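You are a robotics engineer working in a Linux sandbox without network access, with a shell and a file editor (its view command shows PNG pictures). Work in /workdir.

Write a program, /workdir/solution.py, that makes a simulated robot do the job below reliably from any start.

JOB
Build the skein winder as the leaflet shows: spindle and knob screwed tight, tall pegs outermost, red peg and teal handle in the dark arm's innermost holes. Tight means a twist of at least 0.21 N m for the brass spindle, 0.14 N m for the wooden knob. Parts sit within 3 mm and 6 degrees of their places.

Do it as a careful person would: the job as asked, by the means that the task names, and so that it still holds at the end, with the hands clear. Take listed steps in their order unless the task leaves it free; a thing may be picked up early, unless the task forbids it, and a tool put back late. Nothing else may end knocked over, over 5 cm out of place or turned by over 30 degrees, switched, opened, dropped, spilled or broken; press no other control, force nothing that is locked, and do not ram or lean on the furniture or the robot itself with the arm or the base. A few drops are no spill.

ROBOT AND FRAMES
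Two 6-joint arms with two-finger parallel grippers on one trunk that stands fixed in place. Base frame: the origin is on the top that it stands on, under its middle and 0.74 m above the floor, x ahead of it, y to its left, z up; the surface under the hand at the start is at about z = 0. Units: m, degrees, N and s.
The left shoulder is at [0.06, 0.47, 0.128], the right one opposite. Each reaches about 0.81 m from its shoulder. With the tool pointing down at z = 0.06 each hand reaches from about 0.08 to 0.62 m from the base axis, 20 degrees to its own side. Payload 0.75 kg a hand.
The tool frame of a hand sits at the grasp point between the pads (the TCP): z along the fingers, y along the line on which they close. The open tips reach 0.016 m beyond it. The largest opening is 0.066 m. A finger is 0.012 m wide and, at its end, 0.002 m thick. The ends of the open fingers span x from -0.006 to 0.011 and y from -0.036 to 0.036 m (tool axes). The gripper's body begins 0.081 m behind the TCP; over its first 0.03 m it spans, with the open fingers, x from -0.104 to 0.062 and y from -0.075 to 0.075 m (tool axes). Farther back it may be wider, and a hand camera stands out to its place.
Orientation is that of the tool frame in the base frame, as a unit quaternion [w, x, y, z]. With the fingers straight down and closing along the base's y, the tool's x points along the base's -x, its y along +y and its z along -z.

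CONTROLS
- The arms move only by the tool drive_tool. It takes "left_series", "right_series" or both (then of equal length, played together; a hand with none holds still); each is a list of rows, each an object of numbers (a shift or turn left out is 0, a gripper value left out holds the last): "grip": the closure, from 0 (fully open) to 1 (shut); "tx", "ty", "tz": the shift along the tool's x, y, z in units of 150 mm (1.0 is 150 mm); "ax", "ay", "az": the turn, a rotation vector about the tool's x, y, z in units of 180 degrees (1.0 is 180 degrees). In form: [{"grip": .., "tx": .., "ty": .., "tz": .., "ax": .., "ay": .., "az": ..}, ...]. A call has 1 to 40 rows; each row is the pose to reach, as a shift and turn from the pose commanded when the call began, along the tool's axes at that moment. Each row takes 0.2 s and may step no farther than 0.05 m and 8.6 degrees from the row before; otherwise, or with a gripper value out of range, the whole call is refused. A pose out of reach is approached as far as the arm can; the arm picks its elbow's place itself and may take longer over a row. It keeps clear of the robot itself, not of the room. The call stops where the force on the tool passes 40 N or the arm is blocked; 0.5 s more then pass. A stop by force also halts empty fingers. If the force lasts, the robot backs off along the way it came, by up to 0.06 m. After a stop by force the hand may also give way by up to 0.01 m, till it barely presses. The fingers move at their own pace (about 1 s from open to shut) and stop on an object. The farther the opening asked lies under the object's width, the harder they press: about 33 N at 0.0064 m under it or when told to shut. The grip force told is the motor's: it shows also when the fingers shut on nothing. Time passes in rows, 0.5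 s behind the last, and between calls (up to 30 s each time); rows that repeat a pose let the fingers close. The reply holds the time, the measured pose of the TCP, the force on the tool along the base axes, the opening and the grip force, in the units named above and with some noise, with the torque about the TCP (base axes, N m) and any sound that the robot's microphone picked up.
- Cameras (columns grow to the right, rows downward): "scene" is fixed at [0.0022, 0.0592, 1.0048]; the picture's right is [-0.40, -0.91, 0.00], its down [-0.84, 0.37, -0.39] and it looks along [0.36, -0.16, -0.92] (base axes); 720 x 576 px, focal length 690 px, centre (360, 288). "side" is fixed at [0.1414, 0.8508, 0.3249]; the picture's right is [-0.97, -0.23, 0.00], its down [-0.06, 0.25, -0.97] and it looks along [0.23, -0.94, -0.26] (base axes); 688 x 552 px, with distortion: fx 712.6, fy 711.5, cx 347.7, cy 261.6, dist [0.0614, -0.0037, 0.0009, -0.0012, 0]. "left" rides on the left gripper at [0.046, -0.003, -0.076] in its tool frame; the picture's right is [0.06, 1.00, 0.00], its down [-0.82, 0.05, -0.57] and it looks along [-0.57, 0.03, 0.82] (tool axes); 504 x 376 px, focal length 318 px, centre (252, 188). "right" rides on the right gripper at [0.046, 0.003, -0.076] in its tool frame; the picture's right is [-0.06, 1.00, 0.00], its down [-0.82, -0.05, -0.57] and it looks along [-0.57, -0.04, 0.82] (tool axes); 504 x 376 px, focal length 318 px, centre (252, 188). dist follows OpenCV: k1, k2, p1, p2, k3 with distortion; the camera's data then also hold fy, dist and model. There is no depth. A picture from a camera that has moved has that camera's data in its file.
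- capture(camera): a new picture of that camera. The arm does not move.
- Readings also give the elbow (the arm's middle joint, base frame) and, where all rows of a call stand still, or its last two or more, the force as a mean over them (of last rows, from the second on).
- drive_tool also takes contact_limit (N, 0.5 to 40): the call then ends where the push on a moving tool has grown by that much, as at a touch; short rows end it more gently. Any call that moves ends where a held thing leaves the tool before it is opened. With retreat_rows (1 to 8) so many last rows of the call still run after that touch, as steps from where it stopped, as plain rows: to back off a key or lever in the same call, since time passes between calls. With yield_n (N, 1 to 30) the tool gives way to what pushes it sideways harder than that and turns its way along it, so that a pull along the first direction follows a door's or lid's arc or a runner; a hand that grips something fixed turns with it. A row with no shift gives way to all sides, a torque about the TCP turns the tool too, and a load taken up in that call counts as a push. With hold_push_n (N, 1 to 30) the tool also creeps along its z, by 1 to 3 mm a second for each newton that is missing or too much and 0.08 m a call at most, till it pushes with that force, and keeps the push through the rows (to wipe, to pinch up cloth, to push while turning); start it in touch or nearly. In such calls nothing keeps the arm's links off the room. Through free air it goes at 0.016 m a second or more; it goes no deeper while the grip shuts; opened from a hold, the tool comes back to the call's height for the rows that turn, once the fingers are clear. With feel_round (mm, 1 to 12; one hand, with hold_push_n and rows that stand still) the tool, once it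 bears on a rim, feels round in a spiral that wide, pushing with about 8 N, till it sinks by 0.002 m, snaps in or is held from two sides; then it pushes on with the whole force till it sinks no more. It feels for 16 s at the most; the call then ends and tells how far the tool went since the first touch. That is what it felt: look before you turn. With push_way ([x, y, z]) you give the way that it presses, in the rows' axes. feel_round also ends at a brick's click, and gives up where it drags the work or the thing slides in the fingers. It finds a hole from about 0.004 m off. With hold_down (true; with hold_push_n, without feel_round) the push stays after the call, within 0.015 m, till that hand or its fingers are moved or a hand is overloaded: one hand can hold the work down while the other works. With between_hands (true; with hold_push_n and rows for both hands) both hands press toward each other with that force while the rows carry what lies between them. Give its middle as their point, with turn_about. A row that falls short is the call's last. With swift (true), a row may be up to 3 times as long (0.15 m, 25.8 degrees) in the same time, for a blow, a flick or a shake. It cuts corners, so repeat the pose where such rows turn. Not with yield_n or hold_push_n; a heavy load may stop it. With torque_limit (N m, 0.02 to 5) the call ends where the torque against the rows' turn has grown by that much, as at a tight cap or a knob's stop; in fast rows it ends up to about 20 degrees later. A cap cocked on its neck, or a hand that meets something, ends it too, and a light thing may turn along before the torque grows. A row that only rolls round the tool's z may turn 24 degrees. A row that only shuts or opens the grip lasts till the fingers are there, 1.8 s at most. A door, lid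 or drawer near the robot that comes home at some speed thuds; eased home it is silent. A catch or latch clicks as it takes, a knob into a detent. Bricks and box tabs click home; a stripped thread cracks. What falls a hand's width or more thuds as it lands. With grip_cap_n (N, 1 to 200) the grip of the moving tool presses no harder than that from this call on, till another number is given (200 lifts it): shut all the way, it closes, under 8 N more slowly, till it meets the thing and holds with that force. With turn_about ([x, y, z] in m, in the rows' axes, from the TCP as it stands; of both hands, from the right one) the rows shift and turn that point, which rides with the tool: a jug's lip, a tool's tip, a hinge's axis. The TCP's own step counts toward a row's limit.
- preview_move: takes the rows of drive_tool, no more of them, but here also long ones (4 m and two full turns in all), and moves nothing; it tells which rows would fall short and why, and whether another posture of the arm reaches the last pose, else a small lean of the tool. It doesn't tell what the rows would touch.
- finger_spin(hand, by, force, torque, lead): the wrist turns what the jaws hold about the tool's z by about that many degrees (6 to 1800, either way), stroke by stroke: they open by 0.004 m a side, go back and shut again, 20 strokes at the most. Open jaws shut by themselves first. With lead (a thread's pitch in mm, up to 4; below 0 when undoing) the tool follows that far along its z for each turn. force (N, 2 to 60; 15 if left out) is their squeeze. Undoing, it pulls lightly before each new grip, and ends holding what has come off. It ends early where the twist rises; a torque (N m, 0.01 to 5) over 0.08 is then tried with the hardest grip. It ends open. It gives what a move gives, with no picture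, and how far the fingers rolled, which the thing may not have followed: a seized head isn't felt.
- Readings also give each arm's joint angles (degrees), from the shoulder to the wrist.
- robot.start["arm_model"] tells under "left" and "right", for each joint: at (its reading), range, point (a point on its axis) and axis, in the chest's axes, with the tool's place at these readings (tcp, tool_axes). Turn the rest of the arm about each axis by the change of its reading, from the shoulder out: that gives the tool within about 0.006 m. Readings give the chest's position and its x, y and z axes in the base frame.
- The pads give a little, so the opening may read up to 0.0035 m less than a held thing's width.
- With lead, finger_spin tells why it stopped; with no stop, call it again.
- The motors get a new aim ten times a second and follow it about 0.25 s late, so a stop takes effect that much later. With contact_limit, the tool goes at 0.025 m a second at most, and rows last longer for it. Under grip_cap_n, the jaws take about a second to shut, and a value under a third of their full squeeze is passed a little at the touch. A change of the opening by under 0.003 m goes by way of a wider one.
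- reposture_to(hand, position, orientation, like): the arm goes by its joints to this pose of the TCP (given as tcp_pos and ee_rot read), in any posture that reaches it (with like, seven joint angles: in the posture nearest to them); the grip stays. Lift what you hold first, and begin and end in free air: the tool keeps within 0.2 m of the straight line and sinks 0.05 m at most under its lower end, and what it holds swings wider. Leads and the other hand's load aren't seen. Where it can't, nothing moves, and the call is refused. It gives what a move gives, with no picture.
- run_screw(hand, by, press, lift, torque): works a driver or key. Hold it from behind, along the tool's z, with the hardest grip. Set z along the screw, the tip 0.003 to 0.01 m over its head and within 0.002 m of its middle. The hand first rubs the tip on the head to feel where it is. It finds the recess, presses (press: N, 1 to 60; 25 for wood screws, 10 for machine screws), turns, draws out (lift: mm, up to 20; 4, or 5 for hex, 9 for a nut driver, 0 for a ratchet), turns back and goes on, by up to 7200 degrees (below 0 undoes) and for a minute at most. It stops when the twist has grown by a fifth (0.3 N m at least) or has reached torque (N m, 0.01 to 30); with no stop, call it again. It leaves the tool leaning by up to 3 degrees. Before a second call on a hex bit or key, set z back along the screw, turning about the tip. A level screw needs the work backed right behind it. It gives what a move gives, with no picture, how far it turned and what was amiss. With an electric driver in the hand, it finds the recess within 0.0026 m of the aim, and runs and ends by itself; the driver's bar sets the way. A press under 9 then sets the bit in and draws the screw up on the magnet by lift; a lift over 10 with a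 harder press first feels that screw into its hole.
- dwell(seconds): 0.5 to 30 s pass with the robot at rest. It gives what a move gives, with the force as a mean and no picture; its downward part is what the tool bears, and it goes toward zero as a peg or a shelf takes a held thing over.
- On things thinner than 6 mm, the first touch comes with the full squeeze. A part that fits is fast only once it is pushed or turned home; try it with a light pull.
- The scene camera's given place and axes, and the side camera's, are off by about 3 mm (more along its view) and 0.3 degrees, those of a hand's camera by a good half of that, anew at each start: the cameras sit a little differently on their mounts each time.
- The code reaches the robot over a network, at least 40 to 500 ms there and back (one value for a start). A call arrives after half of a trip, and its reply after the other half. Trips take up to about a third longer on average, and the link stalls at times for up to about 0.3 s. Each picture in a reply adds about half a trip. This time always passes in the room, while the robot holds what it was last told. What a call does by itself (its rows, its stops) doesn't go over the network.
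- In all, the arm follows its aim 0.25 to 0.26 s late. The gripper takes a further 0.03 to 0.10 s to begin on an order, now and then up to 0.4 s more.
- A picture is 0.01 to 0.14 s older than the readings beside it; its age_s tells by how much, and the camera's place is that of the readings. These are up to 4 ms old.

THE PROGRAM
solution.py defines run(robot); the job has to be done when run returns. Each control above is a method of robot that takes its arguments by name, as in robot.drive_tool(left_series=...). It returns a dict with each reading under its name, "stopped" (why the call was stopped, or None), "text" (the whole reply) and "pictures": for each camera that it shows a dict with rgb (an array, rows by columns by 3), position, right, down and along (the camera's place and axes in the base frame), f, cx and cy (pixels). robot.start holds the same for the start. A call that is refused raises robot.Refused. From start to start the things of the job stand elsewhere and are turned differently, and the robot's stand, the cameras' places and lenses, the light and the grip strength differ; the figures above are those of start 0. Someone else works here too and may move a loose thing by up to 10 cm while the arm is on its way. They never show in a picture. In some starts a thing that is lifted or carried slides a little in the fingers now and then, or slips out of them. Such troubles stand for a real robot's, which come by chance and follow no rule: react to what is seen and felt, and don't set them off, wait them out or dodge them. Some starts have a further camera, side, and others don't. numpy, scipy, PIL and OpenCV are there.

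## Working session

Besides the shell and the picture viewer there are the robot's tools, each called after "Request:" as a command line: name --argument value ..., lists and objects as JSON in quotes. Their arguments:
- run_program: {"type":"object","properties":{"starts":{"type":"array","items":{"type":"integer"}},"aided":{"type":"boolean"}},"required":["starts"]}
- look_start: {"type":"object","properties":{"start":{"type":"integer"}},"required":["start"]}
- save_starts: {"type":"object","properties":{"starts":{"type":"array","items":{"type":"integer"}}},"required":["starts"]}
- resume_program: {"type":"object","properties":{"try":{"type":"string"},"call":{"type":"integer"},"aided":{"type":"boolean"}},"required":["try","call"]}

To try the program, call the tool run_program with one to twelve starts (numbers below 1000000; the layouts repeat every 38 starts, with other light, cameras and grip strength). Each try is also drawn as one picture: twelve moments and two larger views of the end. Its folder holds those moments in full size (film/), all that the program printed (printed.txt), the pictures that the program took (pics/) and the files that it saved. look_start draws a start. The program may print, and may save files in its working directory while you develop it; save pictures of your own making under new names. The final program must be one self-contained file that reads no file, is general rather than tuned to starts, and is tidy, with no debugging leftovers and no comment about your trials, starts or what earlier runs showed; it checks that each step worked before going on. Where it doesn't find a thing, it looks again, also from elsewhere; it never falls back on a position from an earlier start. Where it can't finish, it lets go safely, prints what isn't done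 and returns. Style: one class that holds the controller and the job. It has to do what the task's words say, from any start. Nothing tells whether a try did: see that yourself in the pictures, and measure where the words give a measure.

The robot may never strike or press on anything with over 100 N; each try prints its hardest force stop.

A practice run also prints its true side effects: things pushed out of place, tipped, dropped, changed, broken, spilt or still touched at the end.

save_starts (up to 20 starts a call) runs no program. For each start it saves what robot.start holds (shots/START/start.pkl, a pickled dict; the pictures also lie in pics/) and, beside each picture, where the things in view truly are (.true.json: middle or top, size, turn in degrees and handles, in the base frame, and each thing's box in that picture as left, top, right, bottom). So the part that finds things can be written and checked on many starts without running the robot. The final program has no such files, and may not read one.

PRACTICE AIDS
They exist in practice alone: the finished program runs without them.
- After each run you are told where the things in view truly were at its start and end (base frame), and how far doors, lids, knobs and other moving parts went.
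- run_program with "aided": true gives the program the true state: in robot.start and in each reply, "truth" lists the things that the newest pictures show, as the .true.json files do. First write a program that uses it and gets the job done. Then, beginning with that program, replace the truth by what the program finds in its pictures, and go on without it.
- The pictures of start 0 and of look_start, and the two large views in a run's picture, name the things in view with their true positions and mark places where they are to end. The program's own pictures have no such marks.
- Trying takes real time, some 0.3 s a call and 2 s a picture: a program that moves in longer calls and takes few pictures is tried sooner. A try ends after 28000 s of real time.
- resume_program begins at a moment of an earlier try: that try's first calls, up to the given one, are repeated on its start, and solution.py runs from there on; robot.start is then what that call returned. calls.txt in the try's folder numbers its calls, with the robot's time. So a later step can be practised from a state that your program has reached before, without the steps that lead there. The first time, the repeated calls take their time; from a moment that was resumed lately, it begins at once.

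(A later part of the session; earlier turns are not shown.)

Request:
run_program --starts '[1044,1046,1047,1049,1051,1052,1054,1055,1056,1057,1058,1061]'

```text
start 1044: the program ran to its end; ended at 2430 s after 1747 calls; force stops 0; side effects: none; picture: runs/045_start1044/film.png
truly, at the start (base frame, m): winder foot middle [0.226, -0.031, 0.01], turned 42.0 degrees; cross foot middle [0.311, 0.151, 0.01], turned 176.0 degrees; nylon washer middle [0.213, -0.228, 0.028], turned -93.0 degrees; nylon washer middle [0.21, -0.298, 0.028], turned -93.0 degrees; pale arm middle [0.303, 0.214, 0.008], turned 2.0 degrees; dark arm middle [0.401, 0.303, 0.008], turned -1.0 degrees; tall peg middle [0.426, -0.218, 0.057], turned -93.0 degrees; tall peg middle [0.424, -0.273, 0.057], turned -93.0 degrees; tall peg middle [0.421, -0.328, 0.057], turned -93.0 degrees; tall peg middle [0.364, -0.27, 0.057], turned -93.0 degrees; red peg middle [0.037, -0.164, 0.024], turned -172.0 degrees; teal handle middle [0.546, -0.298, 0.034], turned 69.0 degrees; brass spindle middle [0.387, -0.417, 0.034], turned 100.0 degrees; wooden knob middle [0.243, -0.161, 0.01], turned -141.0 degrees; slotted arch middle [0.393, 0.477, 0.035], turned -90.0 degrees; yellow bird middle [0.338, 0.503, 0.04], turned -90.0 degrees
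truly, at the end (base frame, m): winder foot middle [0.245, -0.053, 0.01], turned 22.0 degrees; cross foot middle [0.245, -0.053, 0.01], turned 112.0 degrees; nylon washer middle [0.245, -0.053, 0.043], turned -50.0 degrees; nylon washer middle [0.245, -0.053, 0.062], turned -51.0 degrees; pale arm middle [0.245, -0.053, 0.053], turned -72.0 degrees; dark arm middle [0.245, -0.053, 0.053], turned 18.0 degrees; tall peg middle [0.117, -0.095, 0.1], turned -92.0 degrees; tall peg middle [0.373, -0.011, 0.099], turned 78.0 degrees; tall peg middle [0.287, -0.181, 0.099], turned -161.0 degrees; tall peg middle [0.203, 0.075, 0.1], turned -41.0 degrees; red peg middle [0.193, -0.07, 0.074], turned 106.0 degrees; teal handle middle [0.297, -0.036, 0.083], turned 115.0 degrees; brass spindle middle [0.245, -0.053, 0.038], turned 126.0 degrees; wooden knob middle [0.245, -0.053, 0.075], turned -166.0 degrees; yellow bird middle [0.338, 0.503, 0.04], turned -90.0 degrees; roof frame middle [0.248, 0.477, 0.025], turned -90.0 degrees
221 s: the foot is in place
234 s: setback, as the cross foot is not where it was
327 s: the cross foot is in place
572 s: the spindle took a twist of 0.36 N m
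581 s: the spindle is in place
637 s: the first washer is in place
946 s: the pale arm is in place
1042 s: the dark arm is in place
1117 s: the second washer is in place
1423 s: the knob took a twist of 0.28 N m
1433 s: the knob is in place
1538 s: the tall peg 1 is in place
1788 s: the tall peg 2 is in place
1951 s: the tall peg 3 is in place
2075 s: the tall peg 4 is in place
2215 s: the red peg is in place
2364 s: the handle is in place
2428 s: the skein winder is built

start 1046: the program ran to its end; ended at 2871 s after 2063 calls; force stops 0; side effects: none; picture: runs/045_start1046/film.png
truly, at the start (base frame, m): winder foot middle [0.244, 0.078, 0.01], turned -132.0 degrees; cross foot middle [0.407, -0.004, 0.01], turned 76.0 degrees; nylon washer middle [0.225, -0.204, 0.028], turned -91.0 degrees; nylon washer middle [0.224, -0.274, 0.028], turned -91.0 degrees; pale arm middle [0.391, 0.229, 0.008], turned 3.0 degrees; dark arm middle [0.307, 0.33, 0.008], turned -16.0 degrees; tall peg middle [0.438, -0.186, 0.057], turned -91.0 degrees; tall peg middle [0.438, -0.241, 0.057], turned -91.0 degrees; tall peg middle [0.437, -0.296, 0.057], turned -91.0 degrees; tall peg middle [0.378, -0.24, 0.057], turned -91.0 degrees; red peg middle [0.247, -0.123, 0.024], turned 67.0 degrees; teal handle middle [0.125, -0.325, 0.034], turned 179.0 degrees; brass spindle middle [0.501, -0.316, 0.034], turned 7.0 degrees; wooden knob middle [0.149, -0.26, 0.01], turned 103.0 degrees; slotted arch middle [0.393, 0.477, 0.035], turned -90.0 degrees; yellow bird middle [0.338, 0.503, 0.04], turned -90.0 degrees
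truly, at the end (base frame, m): winder foot middle [0.263, -0.019, 0.01], turned -141.0 degrees; cross foot middle [0.263, -0.019, 0.01], turned -50.0 degrees; nylon washer middle [0.263, -0.019, 0.043], turned -32.0 degrees; nylon washer middle [0.263, -0.019, 0.062], turned -40.0 degrees; pale arm middle [0.263, -0.019, 0.053], turned -46.0 degrees; dark arm middle [0.263, -0.019, 0.053], turned 44.0 degrees; tall peg middle [0.36, 0.075, 0.099], turned 65.0 degrees; tall peg middle [0.166, -0.113, 0.099], turned -25.0 degrees; tall peg middle [0.357, -0.115, 0.099], turned -136.0 degrees; tall peg middle [0.169, 0.078, 0.099], turned 1.0 degrees; red peg middle [0.165, -0.392, 0.008], turned -82.0 degrees; teal handle middle [0.125, -0.325, 0.034], turned 179.0 degrees; brass spindle middle [0.263, -0.019, 0.038], turned 95.0 degrees; wooden knob middle [0.263, -0.019, 0.075], turned 146.0 degrees; yellow bird middle [0.338, 0.503, 0.04], turned -90.0 degrees; roof frame middle [0.248, 0.477, 0.025], turned -90.0 degrees
176 s: setback, as the red peg is not where it was
237 s: the foot is in place
327 s: the cross foot is in place
588 s: the spindle took a twist of 0.38 N m
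597 s: the spindle is in place
686 s: the first washer is in place
755 s: the pale arm is in place
1148 s: setback, as the winder cannot be seen
1428 s: setback, as the winder cannot be seen
1540 s: the dark arm is in place
1660 s: the second washer is in place
1951 s: the knob took a twist of 0.30 N m
1960 s: the knob is in place
2053 s: the tall peg 1 is in place
2231 s: the tall peg 2 is in place
2454 s: the tall peg 3 is in place
2593 s: the tall peg 4 is in place
2628 s: setback, as the red peg cannot be picked up
2652 s: setback, as the red peg cannot be picked up
2683 s: setback, as the red peg cannot be picked up
2734 s: setback, as the red peg cannot be picked up
2787 s: setback, as the red peg cannot be picked up
2812 s: setback, as the red peg cannot be picked up
2836 s: setback, as the red peg cannot be picked up
2861 s: setback, as the red peg cannot be picked up
2861 s: gave up, as the red peg cannot be picked up; not in place: red peg, handle

start 1047: the program ran to its end; ended at 1946 s after 1349 calls; force stops 0; side effects: none; picture: runs/045_start1047/film.png
truly, at the start (base frame, m): winder foot middle [0.263, -0.042, 0.01], turned -164.0 degrees; cross foot middle [0.298, 0.12, 0.01], turned 19.0 degrees; nylon washer middle [0.28, -0.223, 0.028], turned -90.0 degrees; nylon washer middle [0.28, -0.293, 0.028], turned -90.0 degrees; pale arm middle [0.345, 0.356, 0.008], turned 5.0 degrees; dark arm middle [0.307, 0.239, 0.008], turned 0.0 degrees; tall peg middle [0.493, -0.203, 0.057], turned -90.0 degrees; tall peg middle [0.493, -0.258, 0.057], turned -90.0 degrees; tall peg middle [0.493, -0.313, 0.057], turned -90.0 degrees; tall peg middle [0.433, -0.258, 0.057], turned -90.0 degrees; red peg middle [0.336, -0.431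, 0.024], turned -25.0 degrees; teal handle middle [0.532, -0.396, 0.034], turned -78.0 degrees; brass spindle middle [0.181, -0.18, 0.034], turned 42.0 degrees; wooden knob middle [0.497, -0.028, 0.01], turned 141.0 degrees; yellow bird middle [0.388, 0.503, 0.04], turned -90.0 degrees; slotted arch middle [0.443, 0.477, 0.035], turned -90.0 degrees
truly, at the end (base frame, m): winder foot middle [0.248, -0.046, 0.01], turned -143.0 degrees; cross foot middle [0.248, -0.046, 0.01], turned 127.0 degrees; nylon washer middle [0.247, -0.046, 0.043], turned -38.0 degrees; nylon washer middle [0.247, -0.046, 0.062], turned -40.0 degrees; pale arm middle [0.247, -0.046, 0.053], turned -55.0 degrees; dark arm middle [0.247, -0.046, 0.053], turned 35.0 degrees; tall peg middle [0.358, 0.03, 0.1], turned 94.0 degrees; tall peg middle [0.136, -0.123, 0.099], turned 125.0 degrees; tall peg middle [0.324, -0.157, 0.099], turned -146.0 degrees; tall peg middle [0.17, 0.065, 0.099], turned -15.0 degrees; red peg middle [0.292, -0.015, 0.074], turned 6.0 degrees; teal handle middle [0.202, -0.078, 0.083], turned 123.0 degrees; brass spindle middle [0.248, -0.046, 0.038], turned 24.0 degrees; wooden knob middle [0.248, -0.046, 0.075], turned 102.0 degrees; roof frame middle [0.298, 0.477, 0.025], turned -90.0 degrees; yellow bird middle [0.388, 0.503, 0.04], turned -90.0 degrees
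145 s: the foot is in place
224 s: the cross foot is in place
463 s: the spindle took a twist of 0.42 N m
472 s: the spindle is in place
542 s: the first washer is in place
634 s: the pale arm is in place
700 s: the dark arm is in place
762 s: the second washer is in place
1090 s: the knob took a twist of 0.33 N m
1098 s: the knob is in place
1212 s: the tall peg 1 is in place
1366 s: the tall peg 2 is in place
1485 s: the tall peg 3 is in place
1600 s: the tall peg 4 is in place
1724 s: the red peg is in place
1898 s: the handle is in place
1940 s: the skein winder is built

start 1049: the program ran to its end; ended at 1778 s after 1305 calls; force stops 0; side effects: none; picture: runs/045_start1049/film.png
truly, at the start (base frame, m): winder foot middle [0.234, -0.077, 0.01], turned 92.0 degrees; cross foot middle [0.299, 0.118, 0.01], turned -3.0 degrees; nylon washer middle [0.225, -0.27, 0.028], turned -92.0 degrees; nylon washer middle [0.223, -0.34, 0.028], turned -92.0 degrees; pale arm middle [0.407, 0.181, 0.008], turned 179.0 degrees; dark arm middle [0.338, 0.281, 0.008], turned -21.0 degrees; tall peg middle [0.438, -0.255, 0.057], turned -92.0 degrees; tall peg middle [0.437, -0.31, 0.057], turned -92.0 degrees; tall peg middle [0.435, -0.365, 0.057], turned -92.0 degrees; tall peg middle [0.377, -0.309, 0.057], turned -92.0 degrees; red peg middle [0.329, -0.091, 0.024], turned -72.0 degrees; teal handle middle [0.32, -0.433, 0.034], turned -151.0 degrees; brass spindle middle [0.507, -0.36, 0.034], turned -13.0 degrees; wooden knob middle [0.167, -0.173, 0.01], turned -161.0 degrees; yellow bird middle [0.338, 0.453, 0.04], turned -90.0 degrees; slotted arch middle [0.393, 0.427, 0.035], turned -90.0 degrees
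truly, at the end (base frame, m): winder foot middle [0.28, -0.023, 0.01], turned 2.0 degrees; cross foot middle [0.28, -0.023, 0.01], turned 92.0 degrees; nylon washer middle [0.28, -0.024, 0.043], turned -59.0 degrees; nylon washer middle [0.28, -0.024, 0.062], turned -61.0 degrees; pale arm middle [0.28, -0.023, 0.053], turned 110.0 degrees; dark arm middle [0.28, -0.024, 0.053], turned 20.0 degrees; tall peg middle [0.154, -0.07, 0.099], turned -70.0 degrees; tall peg middle [0.407, 0.023, 0.099], turned 35.0 degrees; tall peg middle [0.326, -0.15, 0.099], turned -54.0 degrees; tall peg middle [0.234, 0.103, 0.099], turned -55.0 degrees; red peg middle [0.228, -0.043, 0.074], turned -114.0 degrees; teal handle middle [0.332, -0.005, 0.083], turned -101.0 degrees; brass spindle middle [0.28, -0.023, 0.038], turned 17.0 degrees; wooden knob middle [0.28, -0.023, 0.075], turned -178.0 degrees; yellow bird middle [0.338, 0.453, 0.04], turned -90.0 degrees; roof frame middle [0.248, 0.427, 0.025], turned -90.0 degrees
197 s: the foot is in place
266 s: the cross foot is in place
484 s: the spindle took a twist of 0.34 N m
494 s: the spindle is in place
557 s: the first washer is in place
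632 s: the pale arm is in place
698 s: the dark arm is in place
749 s: the second washer is in place
1036 s: the knob took a twist of 0.44 N m
1045 s: the knob is in place
1143 s: the tall peg 1 is in place
1281 s: the tall peg 2 is in place
1396 s: the tall peg 3 is in place
1453 s: setback, as the tall peg 1 is not where it was
1514 s: the tall peg 4 is in place
1630 s: the red peg is in place
1746 s: the handle is in place
1773 s: the skein winder is built

start 1051: the program ran to its end; ended at 2205 s after 1323 calls; force stops 0; side effects: none; picture: runs/045_start1051/film.png
truly, at the start (base frame, m): winder foot middle [0.463, -0.012, 0.01], turned 119.0 degrees; cross foot middle [0.232, 0.099, 0.01], turned 26.0 degrees; nylon washer middle [0.271, -0.23, 0.028], turned -91.0 degrees; nylon washer middle [0.269, -0.3, 0.028], turned -91.0 degrees; pale arm middle [0.305, 0.218, 0.008], turned 8.0 degrees; dark arm middle [0.368, 0.333, 0.008], turned -160.0 degrees; tall peg middle [0.484, -0.215, 0.057], turned -91.0 degrees; tall peg middle [0.483, -0.27, 0.057], turned -91.0 degrees; tall peg middle [0.482, -0.325, 0.057], turned -91.0 degrees; tall peg middle [0.423, -0.268, 0.057], turned -91.0 degrees; red peg middle [0.345, 0.002, 0.024], turned -152.0 degrees; teal handle middle [0.263, -0.045, 0.034], turned 109.0 degrees; brass spindle middle [0.312, -0.066, 0.034], turned 20.0 degrees; wooden knob middle [0.433, -0.385, 0.01], turned -100.0 degrees; peg board middle [0.37, -0.267, 0.013], turned -91.0 degrees; skein winder leaflet middle [0.647, -0.023, 0.133], turned -90.0 degrees
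truly, at the end (base frame, m): winder foot middle [0.239, -0.035, 0.01], turned -164.0 degrees; cross foot middle [0.239, -0.035, 0.01], turned -74.0 degrees; nylon washer middle [0.239, -0.036, 0.062], turned -58.0 degrees; pale arm middle [0.239, -0.036, 0.053], turned -76.0 degrees; dark arm middle [0.239, -0.036, 0.053], turned -166.0 degrees; tall peg middle [0.108, -0.068, 0.1], turned -91.0 degrees; tall peg middle [0.37, -0.003, 0.099], turned 74.0 degrees; tall peg middle [0.272, -0.166, 0.099], turned -45.0 degrees; tall peg middle [0.206, 0.095, 0.099], turned -39.0 degrees; red peg middle [0.185, -0.049, 0.074], turned 102.0 degrees; teal handle middle [0.292, -0.023, 0.083], turned 127.0 degrees; brass spindle middle [0.239, -0.035, 0.038], turned -9.0 degrees; wooden knob middle [0.239, -0.035, 0.075], turned -41.0 degrees; roof frame middle [0.298, 0.477, 0.025], turned -90.0 degrees; yellow bird middle [0.388, 0.503, 0.04], turned -90.0 degrees; yellow finial middle [0.388, 0.435, 0.028], turned 90.0 degrees
335 s: the foot is in place
414 s: the cross foot is in place
646 s: the spindle took a twist of 0.36 N m
656 s: the spindle is in place
729 s: the first washer is in place
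819 s: the pale arm is in place
911 s: the dark arm is in place
998 s: the second washer is in place
1343 s: the knob took a twist of 0.32 N m
1352 s: the knob is in place
1472 s: the tall peg 1 is in place
1609 s: the tall peg 2 is in place
1742 s: the tall peg 3 is in place
1882 s: the tall peg 4 is in place
2002 s: the red peg is in place
2146 s: the handle is in place
2202 s: the skein winder is built

start 1052: the program ran to its end; ended at 1950 s after 1362 calls; force stops 0; side effects: none; picture: runs/045_start1052/film.png
truly, at the start (base frame, m): winder foot middle [0.266, 0.033, 0.01], turned 17.0 degrees; cross foot middle [0.376, 0.14, 0.01], turned -12.0 degrees; nylon washer middle [0.249, -0.22, 0.028], turned -81.0 degrees; nylon washer middle [0.26, -0.289, 0.028], turned -81.0 degrees; pale arm middle [0.4, 0.222, 0.008], turned 4.0 degrees; dark arm middle [0.292, 0.321, 0.008], turned 164.0 degrees; tall peg middle [0.456, -0.166, 0.057], turned -81.0 degrees; tall peg middle [0.465, -0.221, 0.057], turned -81.0 degrees; tall peg middle [0.473, -0.275, 0.057], turned -81.0 degrees; tall peg middle [0.405, -0.23, 0.057], turned -81.0 degrees; red peg middle [0.239, -0.106, 0.024], turned -172.0 degrees; teal handle middle [0.531, -0.378, 0.034], turned 111.0 degrees; brass spindle middle [0.373, -0.378, 0.034], turned -93.0 degrees; wooden knob middle [0.435, -0.038, 0.01], turned 143.0 degrees; peg board middle [0.354, -0.238, 0.013], turned -81.0 degrees; skein winder leaflet middle [0.649, -0.058, 0.133], turned -90.0 degrees
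truly, at the end (base frame, m): winder foot middle [0.241, -0.047, 0.01], turned -1.0 degrees; cross foot middle [0.241, -0.047, 0.01], turned 90.0 degrees; nylon washer middle [0.241, -0.048, 0.043], turned -82.0 degrees; nylon washer middle [0.241, -0.047, 0.062], turned -79.0 degrees; pale arm middle [0.241, -0.047, 0.053], turned -96.0 degrees; dark arm middle [0.241, -0.047, 0.053], turned 174.0 degrees; tall peg middle [0.375, -0.062, 0.099], turned -94.0 degrees; tall peg middle [0.106, -0.033, 0.099], turned 70.0 degrees; tall peg middle [0.227, -0.181, 0.099], turned -11.0 degrees; tall peg middle [0.254, 0.087, 0.099], turned -5.0 degrees; red peg middle [0.295, -0.053, 0.074], turned -144.0 degrees; teal handle middle [0.186, -0.042, 0.083], turned 104.0 degrees; brass spindle middle [0.241, -0.047, 0.038], turned -113.0 degrees; wooden knob middle [0.241, -0.047, 0.075], turned 52.0 degrees; roof frame middle [0.298, 0.477, 0.025], turned -90.0 degrees; yellow bird middle [0.388, 0.503, 0.04], turned -90.0 degrees
231 s: the foot is in place
295 s: the cross foot is in place
529 s: the spindle took a twist of 0.34 N m
538 s: the spindle is in place
599 s: the first washer is in place
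710 s: the pale arm is in place
787 s: the dark arm is in place
845 s: the second washer is in place
1143 s: the knob took a twist of 0.29 N m
1151 s: the knob is in place
1210 s: the tall peg 1 is in place
1307 s: the tall peg 2 is in place
1435 s: the tall peg 3 is in place
1560 s: setback, as the tall peg 4 is not where it was
1673 s: the tall peg 4 is in place
1789 s: the red peg is in place
1917 s: the handle is in place
1945 s: the skein winder is built

start 1054: the program ran to its end; ended at 1734 s after 1427 calls; force stops 0; side effects: none; picture: runs/045_start1054/film.png
truly, at the start (base frame, m): winder foot middle [0.226, -0.06, 0.01], turned -2.0 degrees; cross foot middle [0.169, 0.08, 0.01], turned -54.0 degrees; nylon washer middle [0.189, -0.227, 0.028], turned -84.0 degrees; nylon washer middle [0.196, -0.296, 0.028], turned -84.0 degrees; pale arm middle [0.381, 0.249, 0.008], turned 9.0 degrees; dark arm middle [0.306, 0.355, 0.008], turned 5.0 degrees; tall peg middle [0.398, -0.185, 0.057], turned -84.0 degrees; tall peg middle [0.404, -0.24, 0.057], turned -84.0 degrees; tall peg middle [0.41, -0.295, 0.057], turned -84.0 degrees; tall peg middle [0.344, -0.246, 0.057], turned -84.0 degrees; red peg middle [0.241, -0.399, 0.024], turned 44.0 degrees; teal handle middle [0.576, -0.331, 0.034], turned 128.0 degrees; brass spindle middle [0.436, -0.108, 0.034], turned 99.0 degrees; wooden knob middle [0.44, -0.381, 0.01], turned -169.0 degrees; slotted arch middle [0.393, 0.477, 0.035], turned -90.0 degrees; yellow bird middle [0.338, 0.503, 0.04], turned -90.0 degrees
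truly, at the end (base frame, m): winder foot middle [0.264, -0.044, 0.01], turned 18.0 degrees; cross foot middle [0.264, -0.043, 0.01], turned 108.0 degrees; nylon washer middle [0.264, -0.044, 0.043], turned -63.0 degrees; nylon washer middle [0.264, -0.044, 0.062], turned -63.0 degrees; pale arm middle [0.264, -0.044, 0.053], turned -75.0 degrees; dark arm middle [0.264, -0.044, 0.053], turned -165.0 degrees; tall peg middle [0.134, -0.079, 0.099], turned -51.0 degrees; tall peg middle [0.394, -0.008, 0.099], turned 76.0 degrees; tall peg middle [0.299, -0.174, 0.099], turned -43.0 degrees; tall peg middle [0.229, 0.086, 0.099], turned -28.0 degrees; red peg middle [0.211, -0.058, 0.074], turned 29.0 degrees; teal handle middle [0.317, -0.03, 0.083], turned 166.0 degrees; brass spindle middle [0.264, -0.044, 0.038], turned 72.0 degrees; wooden knob middle [0.264, -0.044, 0.075], turned 178.0 degrees; yellow bird middle [0.338, 0.503, 0.04], turned -90.0 degrees; roof frame middle [0.248, 0.477, 0.025], turned -90.0 degrees
118 s: setback, as the foot is not in the hand
184 s: the foot is in place
258 s: the cross foot is in place
470 s: the spindle took a twist of 0.33 N m
478 s: the spindle is in place
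544 s: the first washer is in place
602 s: the pale arm is in place
666 s: the dark arm is in place
726 s: the second washer is in place
1003 s: the knob took a twist of 0.32 N m
1011 s: the knob is in place
1096 s: the tall peg 1 is in place
1186 s: the tall peg 2 is in place
1324 s: the tall peg 3 is in place
1380 s: setback, as the tall peg 1 is not where it was
1453 s: the tall peg 4 is in place
1548 s: the red peg is in place
1704 s: the handle is in place
1731 s: the skein winder is built

start 1055: the program ran to its end; ended at 1942 s after 1355 calls; force stops 0; side effects: none; picture: runs/045_start1055/film.png
truly, at the start (base frame, m): winder foot middle [0.224, -0.024, 0.01], turned -156.0 degrees; cross foot middle [0.216, 0.097, 0.01], turned 5.0 degrees; nylon washer middle [0.138, -0.191, 0.028], turned -89.0 degrees; nylon washer middle [0.139, -0.261, 0.028], turned -89.0 degrees; pale arm middle [0.188, 0.27, 0.008], turned -10.0 degrees; dark arm middle [0.37, 0.366, 0.008], turned 2.0 degrees; tall peg middle [0.35, -0.166, 0.057], turned -89.0 degrees; tall peg middle [0.351, -0.221, 0.057], turned -89.0 degrees; tall peg middle [0.353, -0.276, 0.057], turned -89.0 degrees; tall peg middle [0.291, -0.223, 0.057], turned -89.0 degrees; red peg middle [0.425, 0.104, 0.024], turned -165.0 degrees; teal handle middle [0.447, -0.165, 0.034], turned -176.0 degrees; brass spindle middle [0.364, -0.39, 0.034], turned -25.0 degrees; wooden knob middle [0.27, -0.386, 0.01], turned 138.0 degrees; slotted arch middle [0.393, 0.477, 0.035], turned -90.0 degrees; yellow bird middle [0.338, 0.503, 0.04], turned -90.0 degrees
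truly, at the end (base frame, m): winder foot middle [0.247, -0.005, 0.01], turned -176.0 degrees; cross foot middle [0.247, -0.005, 0.01], turned -86.0 degrees; nylon washer middle [0.247, -0.006, 0.043], turned -40.0 degrees; nylon washer middle [0.247, -0.005, 0.062], turned -87.0 degrees; pale arm middle [0.247, -0.006, 0.053], turned -50.0 degrees; dark arm middle [0.247, -0.006, 0.053], turned 40.0 degrees; tall peg middle [0.35, 0.081, 0.1], turned 67.0 degrees; tall peg middle [0.144, -0.092, 0.099], turned -52.0 degrees; tall peg middle [0.333, -0.109, 0.099], turned -139.0 degrees; tall peg middle [0.16, 0.098, 0.099], turned -5.0 degrees; red peg middle [0.289, 0.03, 0.074], turned -110.0 degrees; teal handle middle [0.205, -0.041, 0.083], turned -46.0 degrees; brass spindle middle [0.247, -0.005, 0.038], turned -2.0 degrees; wooden knob middle [0.247, -0.005, 0.075], turned -169.0 degrees; yellow bird middle [0.338, 0.503, 0.04], turned -90.0 degrees; roof frame middle [0.248, 0.477, 0.025], turned -90.0 degrees
170 s: the foot is in place
235 s: the cross foot is in place
469 s: the spindle took a twist of 0.34 N m
479 s: the spindle is in place
561 s: the first washer is in place
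645 s: the pale arm is in place
736 s: the dark arm is in place
825 s: the second washer is in place
1110 s: the knob took a twist of 0.26 N m
1118 s: the knob is in place
1231 s: the tall peg 1 is in place
1388 s: the tall peg 2 is in place
1516 s: the tall peg 3 is in place
1638 s: the tall peg 4 is in place
1771 s: the red peg is in place
1900 s: the handle is in place
1936 s: the skein winder is built

start 1056: the program ran to its end; ended at 1999 s after 1555 calls; force stops 0; side effects: none; picture: runs/045_start1056/film.png
truly, at the start (base frame, m): winder foot middle [0.216, -0.106, 0.01], turned -123.0 degrees; cross foot middle [0.318, 0.112, 0.01], turned 0.0 degrees; nylon washer middle [0.149, -0.291, 0.028], turned -95.0 degrees; nylon washer middle [0.143, -0.361, 0.028], turned -95.0 degrees; pale arm middle [0.338, 0.167, 0.008], turned 0.0 degrees; dark arm middle [0.298, 0.281, 0.008], turned 170.0 degrees; tall peg middle [0.363, -0.29, 0.057], turned -95.0 degrees; tall peg middle [0.358, -0.345, 0.057], turned -95.0 degrees; tall peg middle [0.353, -0.4, 0.057], turned -95.0 degrees; tall peg middle [0.298, -0.34, 0.057], turned -95.0 degrees; red peg middle [0.45, -0.378, 0.024], turned -179.0 degrees; teal handle middle [0.391, -0.146, 0.034], turned -143.0 degrees; brass spindle middle [0.398, 0.029, 0.034], turned -90.0 degrees; wooden knob middle [0.338, -0.072, 0.01], turned -46.0 degrees; yellow bird middle [0.338, 0.453, 0.04], turned -90.0 degrees; slotted arch middle [0.393, 0.427, 0.035], turned -90.0 degrees
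truly, at the end (base frame, m): winder foot middle [0.247, -0.046, 0.01], turned 176.0 degrees; cross foot middle [0.247, -0.046, 0.01], turned 86.0 degrees; nylon washer middle [0.247, -0.047, 0.062], turned -6.0 degrees; pale arm middle [0.247, -0.047, 0.053], turned -57.0 degrees; dark arm middle [0.247, -0.047, 0.053], turned -147.0 degrees; tall peg middle [0.36, 0.028, 0.1], turned 61.0 degrees; tall peg middle [0.134, -0.121, 0.099], turned -31.0 degrees; tall peg middle [0.321, -0.159, 0.099], turned -147.0 degrees; tall peg middle [0.173, 0.066, 0.099], turned -41.0 degrees; red peg middle [0.293, -0.016, 0.074], turned -130.0 degrees; teal handle middle [0.201, -0.077, 0.083], turned -171.0 degrees; brass spindle middle [0.247, -0.046, 0.038], turned -34.0 degrees; wooden knob middle [0.247, -0.046, 0.075], turned -100.0 degrees; yellow bird middle [0.338, 0.453, 0.04], turned -90.0 degrees; roof frame middle [0.248, 0.427, 0.025], turned -90.0 degrees; peg board middle [0.246, -0.335, 0.013], turned -95.0 degrees
124 s: setback, as the knob is not where it was
276 s: the foot is in place
342 s: the cross foot is in place
592 s: the spindle took a twist of 0.51 N m
602 s: the spindle is in place
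693 s: the first washer is in place
762 s: the pale arm is in place
884 s: the dark arm is in place
948 s: the second washer is in place
1234 s: the knob took a twist of 0.26 N m
1242 s: the knob is in place
1333 s: the tall peg 1 is in place
1454 s: the tall peg 2 is in place
1511 s: setback, as the tall peg 2 is not where it was
1603 s: the tall peg 3 is in place
1718 s: the tall peg 4 is in place
1834 s: the red peg is in place
1964 s: the handle is in place
1995 s: the skein winder is built

start 1057: the program ran to its end; ended at 2761 s after 1822 calls; force stops 0; side effects: none; picture: runs/045_start1057/film.png
truly, at the start (base frame, m): winder foot middle [0.288, -0.126, 0.01], turned 11.0 degrees; cross foot middle [0.249, 0.059, 0.01], turned 2.0 degrees; nylon washer middle [0.221, -0.268, 0.028], turned -81.0 degrees; nylon washer middle [0.232, -0.338, 0.028], turned -81.0 degrees; pale arm middle [0.364, 0.13, 0.008], turned -2.0 degrees; dark arm middle [0.417, 0.22, 0.008], turned 12.0 degrees; tall peg middle [0.428, -0.215, 0.057], turned -81.0 degrees; tall peg middle [0.437, -0.27, 0.057], turned -81.0 degrees; tall peg middle [0.446, -0.324, 0.057], turned -81.0 degrees; tall peg middle [0.378, -0.279, 0.057], turned -81.0 degrees; red peg middle [0.325, -0.439, 0.024], turned -176.0 degrees; teal handle middle [0.507, -0.31, 0.034], turned 64.0 degrees; brass spindle middle [0.398, -0.052, 0.034], turned 152.0 degrees; wooden knob middle [0.513, -0.177, 0.01], turned -159.0 degrees; yellow bird middle [0.388, 0.403, 0.04], turned -90.0 degrees; slotted arch middle [0.443, 0.377, 0.035], turned -90.0 degrees
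truly, at the end (base frame, m): winder foot middle [0.251, -0.042, 0.01], turned 21.0 degrees; cross foot middle [0.251, -0.043, 0.01], turned -69.0 degrees; nylon washer middle [0.25, -0.043, 0.043], turned -42.0 degrees; nylon washer middle [0.25, -0.043, 0.062], turned -41.0 degrees; pale arm middle [0.25, -0.043, 0.053], turned -54.0 degrees; dark arm middle [0.25, -0.043, 0.053], turned -144.0 degrees; tall peg middle [0.36, 0.035, 0.1], turned 61.0 degrees; tall peg middle [0.141, -0.121, 0.099], turned -54.0 degrees; tall peg middle [0.329, -0.152, 0.099], turned -145.0 degrees; tall peg middle [0.172, 0.067, 0.099], turned -11.0 degrees; red peg middle [0.295, -0.011, 0.074], turned -124.0 degrees; teal handle middle [0.206, -0.075, 0.083], turned -49.0 degrees; brass spindle middle [0.251, -0.042, 0.038], turned 153.0 degrees; wooden knob middle [0.251, -0.042, 0.075], turned 101.0 degrees; yellow bird middle [0.388, 0.403, 0.04], turned -90.0 degrees; roof frame middle [0.298, 0.377, 0.025], turned -90.0 degrees
160 s: the foot is in place
221 s: the cross foot is in place
505 s: the spindle took a twist of 0.35 N m
516 s: the spindle is in place
591 s: the first washer is in place
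1189 s: setback, as the pale arm does not go in
1280 s: the pale arm is in place
1361 s: the dark arm is in place
1427 s: the second washer is in place
1727 s: the knob took a twist of 0.39 N m
1737 s: the knob is in place
1873 s: the tall peg 1 is in place
2036 s: the tall peg 2 is in place
2187 s: the tall peg 3 is in place
2381 s: the tall peg 4 is in place
2524 s: the red peg is in place
2710 s: the handle is in place
2754 s: the skein winder is built

start 1058: the program ran to its end; ended at 1954 s after 1447 calls; force stops 0; side effects: none; picture: runs/045_start1058/film.png
truly, at the start (base frame, m): winder foot middle [0.356, -0.03, 0.01], turned -127.0 degrees; cross foot middle [0.338, 0.105, 0.01], turned -1.0 degrees; nylon washer middle [0.28, -0.273, 0.028], turned -90.0 degrees; nylon washer middle [0.28, -0.343, 0.028], turned -90.0 degrees; pale arm middle [0.388, 0.167, 0.008], turned 0.0 degrees; dark arm middle [0.316, 0.256, 0.008], turned -17.0 degrees; tall peg middle [0.493, -0.253, 0.057], turned -90.0 degrees; tall peg middle [0.493, -0.308, 0.057], turned -90.0 degrees; tall peg middle [0.493, -0.363, 0.057], turned -90.0 degrees; tall peg middle [0.433, -0.308, 0.057], turned -90.0 degrees; red peg middle [0.212, -0.134, 0.024], turned 178.0 degrees; teal handle middle [0.148, -0.098, 0.034], turned -102.0 degrees; brass spindle middle [0.569, -0.383, 0.034], turned -130.0 degrees; wooden knob middle [0.344, -0.457, 0.01], turned -128.0 degrees; yellow bird middle [0.388, 0.453, 0.04], turned -90.0 degrees; slotted arch middle [0.443, 0.427, 0.035], turned -90.0 degrees
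truly, at the end (base frame, m): winder foot middle [0.251, -0.034, 0.01], turned 179.0 degrees; cross foot middle [0.251, -0.034, 0.01], turned 89.0 degrees; nylon washer middle [0.25, -0.034, 0.043], turned -52.0 degrees; nylon washer middle [0.25, -0.034, 0.062], turned -41.0 degrees; pale arm middle [0.25, -0.034, 0.053], turned -51.0 degrees; dark arm middle [0.25, -0.034, 0.053], turned 39.0 degrees; tall peg middle [0.355, 0.05, 0.1], turned 54.0 degrees; tall peg middle [0.145, -0.119, 0.099], turned -51.0 degrees; tall peg middle [0.335, -0.139, 0.099], turned -147.0 degrees; tall peg middle [0.166, 0.071, 0.099], turned -25.0 degrees; red peg middle [0.293, 0.0, 0.074], turned -145.0 degrees; teal handle middle [0.207, -0.069, 0.083], turned 88.0 degrees; brass spindle middle [0.251, -0.034, 0.038], turned 152.0 degrees; wooden knob middle [0.251, -0.034, 0.075], turned -72.0 degrees; roof frame middle [0.298, 0.427, 0.025], turned -90.0 degrees; yellow bird middle [0.388, 0.453, 0.04], turned -90.0 degrees
251 s: the foot is in place
323 s: the cross foot is in place
556 s: the spindle took a twist of 0.33 N m
563 s: the spindle is in place
638 s: the first washer is in place
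708 s: the pale arm is in place
767 s: the dark arm is in place
851 s: the second washer is in place
1154 s: the knob took a twist of 0.26 N m
1162 s: the knob is in place
1249 s: the tall peg 1 is in place
1368 s: the tall peg 2 is in place
1491 s: the tall peg 3 is in place
1620 s: the tall peg 4 is in place
1739 s: the red peg is in place
1885 s: the handle is in place
1952 s: the skein winder is built

start 1061: the program ran to its end; ended at 2076 s after 1468 calls; force stops 0; side effects: none; picture: runs/045_start1061/film.png
truly, at the start (base frame, m): winder foot middle [0.245, 0.053, 0.01], turned 172.0 degrees; cross foot middle [0.45, -0.005, 0.01], turned 97.0 degrees; nylon washer middle [0.283, -0.238, 0.028], turned -90.0 degrees; nylon washer middle [0.283, -0.308, 0.028], turned -90.0 degrees; pale arm middle [0.411, 0.242, 0.008], turned 11.0 degrees; dark arm middle [0.369, 0.356, 0.008], turned -172.0 degrees; tall peg middle [0.496, -0.218, 0.057], turned -90.0 degrees; tall peg middle [0.496, -0.273, 0.057], turned -90.0 degrees; tall peg middle [0.496, -0.328, 0.057], turned -90.0 degrees; tall peg middle [0.436, -0.273, 0.057], turned -90.0 degrees; red peg middle [0.22, -0.221, 0.024], turned -151.0 degrees; teal handle middle [0.144, -0.186, 0.034], turned 7.0 degrees; brass spindle middle [0.361, -0.118, 0.034], turned 130.0 degrees; wooden knob middle [0.252, -0.106, 0.01], turned -163.0 degrees; peg board middle [0.384, -0.273, 0.013], turned -90.0 degrees; glue bottle middle [0.693, -0.373, 0.088], turned -78.0 degrees
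truly, at the end (base frame, m): winder foot middle [0.268, -0.044, 0.01], turned 165.0 degrees; cross foot middle [0.268, -0.044, 0.01], turned 75.0 degrees; nylon washer middle [0.268, -0.045, 0.043], turned -48.0 degrees; nylon washer middle [0.268, -0.045, 0.062], turned -49.0 degrees; pale arm middle [0.268, -0.045, 0.053], turned -61.0 degrees; dark arm middle [0.268, -0.045, 0.053], turned 29.0 degrees; tall peg middle [0.386, 0.022, 0.1], turned 27.0 degrees; tall peg middle [0.151, -0.111, 0.099], turned 110.0 degrees; tall peg middle [0.334, -0.162, 0.099], turned -154.0 degrees; tall peg middle [0.202, 0.073, 0.1], turned -21.0 degrees; red peg middle [0.316, -0.018, 0.074], turned 174.0 degrees; teal handle middle [0.22, -0.072, 0.083], turned 1.0 degrees; brass spindle middle [0.268, -0.044, 0.038], turned 111.0 degrees; wooden knob middle [0.268, -0.044, 0.075], turned -151.0 degrees; roof frame middle [0.298, 0.477, 0.025], turned -90.0 degrees; yellow bird middle [0.388, 0.503, 0.04], turned -90.0 degrees
215 s: the foot is in place
291 s: the cross foot is in place
553 s: the spindle took a twist of 0.33 N m
562 s: the spindle is in place
618 s: the first washer is in place
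694 s: the pale arm is in place
785 s: the dark arm is in place
874 s: the second washer is in place
1175 s: the knob took a twist of 0.30 N m
1183 s: the knob is in place
1273 s: the tall peg 1 is in place
1409 s: the tall peg 2 is in place
1541 s: the tall peg 3 is in place
1727 s: the tall peg 4 is in place
1873 s: the red peg is in place
2039 s: the handle is in place
2072 s: the skein winder is built
```

View /workdir/runs/045_start1046/film.png

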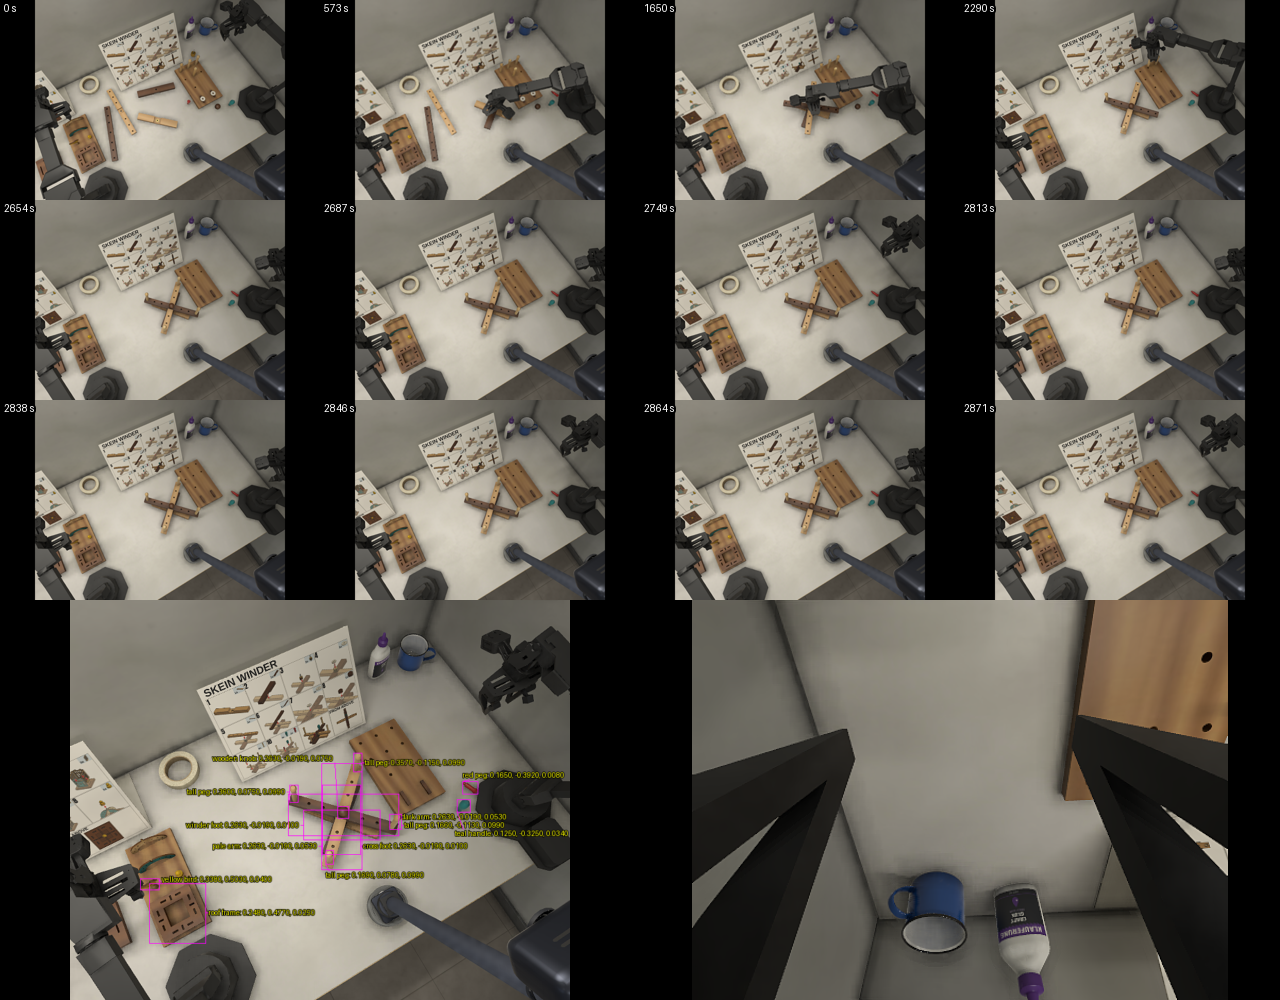

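```bash
cd /workdir; cp solution.py dev/final_045.py; ls runs/045_start1046; ls runs/045_start1046/pics | wc -l; ls runs/045_start1046/pics | head -20; head -30 runs/045_start1046/calls.txt | cut -c1-220; cat dev/mont.py
```

```text
calls.txt
film
film.png
pics
printed.txt
solution.py
588
000_left.json
000_left.png
000_right.json
000_right.png
000_scene.json
000_scene.png
000_side.json
000_side.png
004_scene.json
004_scene.png
008_left.json
008_left.png
012_left.json
012_left.png
016_left.json
016_left.png
020_left.json
020_left.png
024_left.json
024_left.png
1 2.9 s drive_tool
2 6.1 s drive_tool
3 6.4 s capture
4 15.5 s drive_tool
5 16.5 s drive_tool
6 16.8 s capture
7 23.4 s drive_tool
8 24.4 s drive_tool
9 24.7 s capture
10 32.0 s drive_tool
11 33.0 s drive_tool
12 33.3 s capture
13 39.8 s drive_tool
14 40.8 s drive_tool
15 41.1 s capture
16 45.8 s drive_tool
17 46.8 s drive_tool
18 47.1 s capture
19 52.0 s drive_tool
20 55.7 s drive_tool
21 56.7 s drive_tool
22 57.0 s capture
23 63.2 s drive_tool
24 64.2 s drive_tool
25 65.3 s drive_tool
26 65.6 s capture
27 73.0 s drive_tool
28 74.0 s drive_tool
29 74.3 s capture
30 80.2 s drive_tool
import sys, cv2, numpy as np
def mont(files, cols, scale, out, labels=None):
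    ims=[cv2.imread(f) if isinstance(f,str) else f for f in files]
    ims=[cv2.resize(i,None,fx=scale,fy=scale,interpolation=cv2.INTER_AREA if scale<1 else cv2.INTER_CUBIC) for i in ims]
    h=max(i.shape[0] for i in ims); w=max(i.shape[1] for i in ims)
    rows=(len(ims)+cols-1)//cols
    M=np.zeros((rows*h,cols*w,3),np.uint8)
    for k,i in enumerate(ims):
        M[k//cols*h:k//cols*h+i.shape[0],k%cols*w:k%cols*w+i.shape[1]]=i
        if labels: cv2.putText(M,str(labels[k]),(k%cols*w+5,k//cols*h+18),0,0.55,(0,255,255),1,cv2.LINE_AA)
    cv2.imwrite(out,M)
if __name__=='__main__':
    out,cols,scale=sys.argv[1],int(sys.argv[2]),float(sys.argv[3])
    fs=sys.argv[4:]
    mont(fs,cols,scale,out,[f.split('/')[-1][:-4] for f in fs])
```

```bash
cd /workdir/runs/045_start1046; grep capture calls.txt | sed -n 10,50p | tr '\n' ';'; echo; ls pics/*.png | sed -n 14,56p | xargs -n1 basename | tr '\n' ' '; cat pics/004_scene.json; cat pics/008_left.json
```

```text
31 80.4 s capture;34 86.7 s capture;36 91.0 s capture;39 96.1 s capture;41 101.5 s capture;43 107.5 s capture;45 113.5 s capture;48 127.4 s capture;50 136.3 s capture;53 140.3 s capture;58 147.6 s capture;61 155.0 s capture;63 158.1 s capture;79 176.6 s capture;82 183.1 s capture;85 192.7 s capture;88 196.5 s capture;99 209.7 s capture;101 213.5 s capture;103 216.0 s capture;122 237.3 s capture;128 254.3 s capture;131 258.4 s capture;144 274.1 s capture;145 274.7 s capture;149 285.6 s capture;151 288.5 s capture;173 311.0 s capture;182 320.3 s capture;187 326.9 s capture;190 334.2 s capture;193 340.7 s capture;196 344.5 s capture;202 353.0 s capture;203 353.6 s capture;206 362.4 s capture;208 365.1 s capture;219 376.7 s capture;230 394.9 s capture;251 431.0 s capture;267 462.5 s capture;
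041_right.png 045_right.png 048_scene.png 051_right.png 055_right.png 058_right.png 061_right.png 065_right.png 068_right.png 071_right.png 077_right.png 081_right.png 083_right.png 1000_left.png 1015_left.png 1019_left.png 101_right.png 1021_left.png 1059_left.png 105_scene.png 1075_left.png 108_left.png 1091_left.png 1095_left.png 1097_left.png 112_left.png 1140_left.png 1145_left.png 1147_left.png 1151_scene.png 1155_left.png 1157_left.png 1169_left.png 1171_left.png 1174_left.png 1177_left.png 1182_left.png 1183_scene.png 1187_left.png 1189_left.png 1216_left.png 1222_left.png 1227_right.png {"position": [0.0071, 0.1927, 1.0603], "right": [-0.4913, -0.871, 0.0], "down": [-0.8173, 0.461, -0.3456], "along": [0.301, -0.1698, -0.9384], "f": 563.9, "cx": 360.0, "cy": 288.0, "age_s": 0.106}{"position": [0.2488, 0.3289, 0.2405], "right": [0.5594, 0.8288, -0.014], "down": [0.5393, -0.3511, 0.7655], "along": [0.6295, -0.4357, -0.6433], "f": 317.7, "cx": 252.0, "cy": 188.0, "age_s": 0.02}
```

```bash
cd /workdir/runs/045_start1046/pics; python3 ../../../dev/mont.py /workdir/dev/v.png 4 0.62 048_scene.png 051_right.png 055_right.png 058_right.png 061_right.png 065_right.png 068_right.png 071_right.png 077_right.png 081_right.png 083_right.png 101_right.png 105_scene.png; sed -n 44,82p ../calls.txt | tr '\n' ';'
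```

```text
44 113.2 s drive_tool;45 113.5 s capture;46 121.1 s drive_tool;47 127.1 s drive_tool;48 127.4 s capture;49 136.0 s drive_tool;50 136.3 s capture;51 138.2 s drive_tool;52 140.1 s drive_tool;53 140.3 s capture;54 142.1 s drive_tool;55 143.5 s drive_tool;56 145.1 s drive_tool;57 147.3 s drive_tool;58 147.6 s capture;59 153.1 s drive_tool;60 154.7 s drive_tool;61 155.0 s capture;62 157.8 s drive_tool;63 158.1 s capture;64 159.9 s drive_tool;65 160.9 s drive_tool;66 161.9 s drive_tool;67 163.0 s drive_tool;68 164.0 s drive_tool;69 165.0 s drive_tool;70 166.0 s drive_tool;71 167.0 s drive_tool;72 168.0 s drive_tool;73 169.0 s drive_tool;74 170.0 s drive_tool;75 171.0 s drive_tool;76 172.4 s drive_tool;77 174.1 s drive_tool;78 176.3 s drive_tool;79 176.6 s capture;80 179.2 s drive_tool;81 182.8 s drive_tool;82 183.1 s capture;
```

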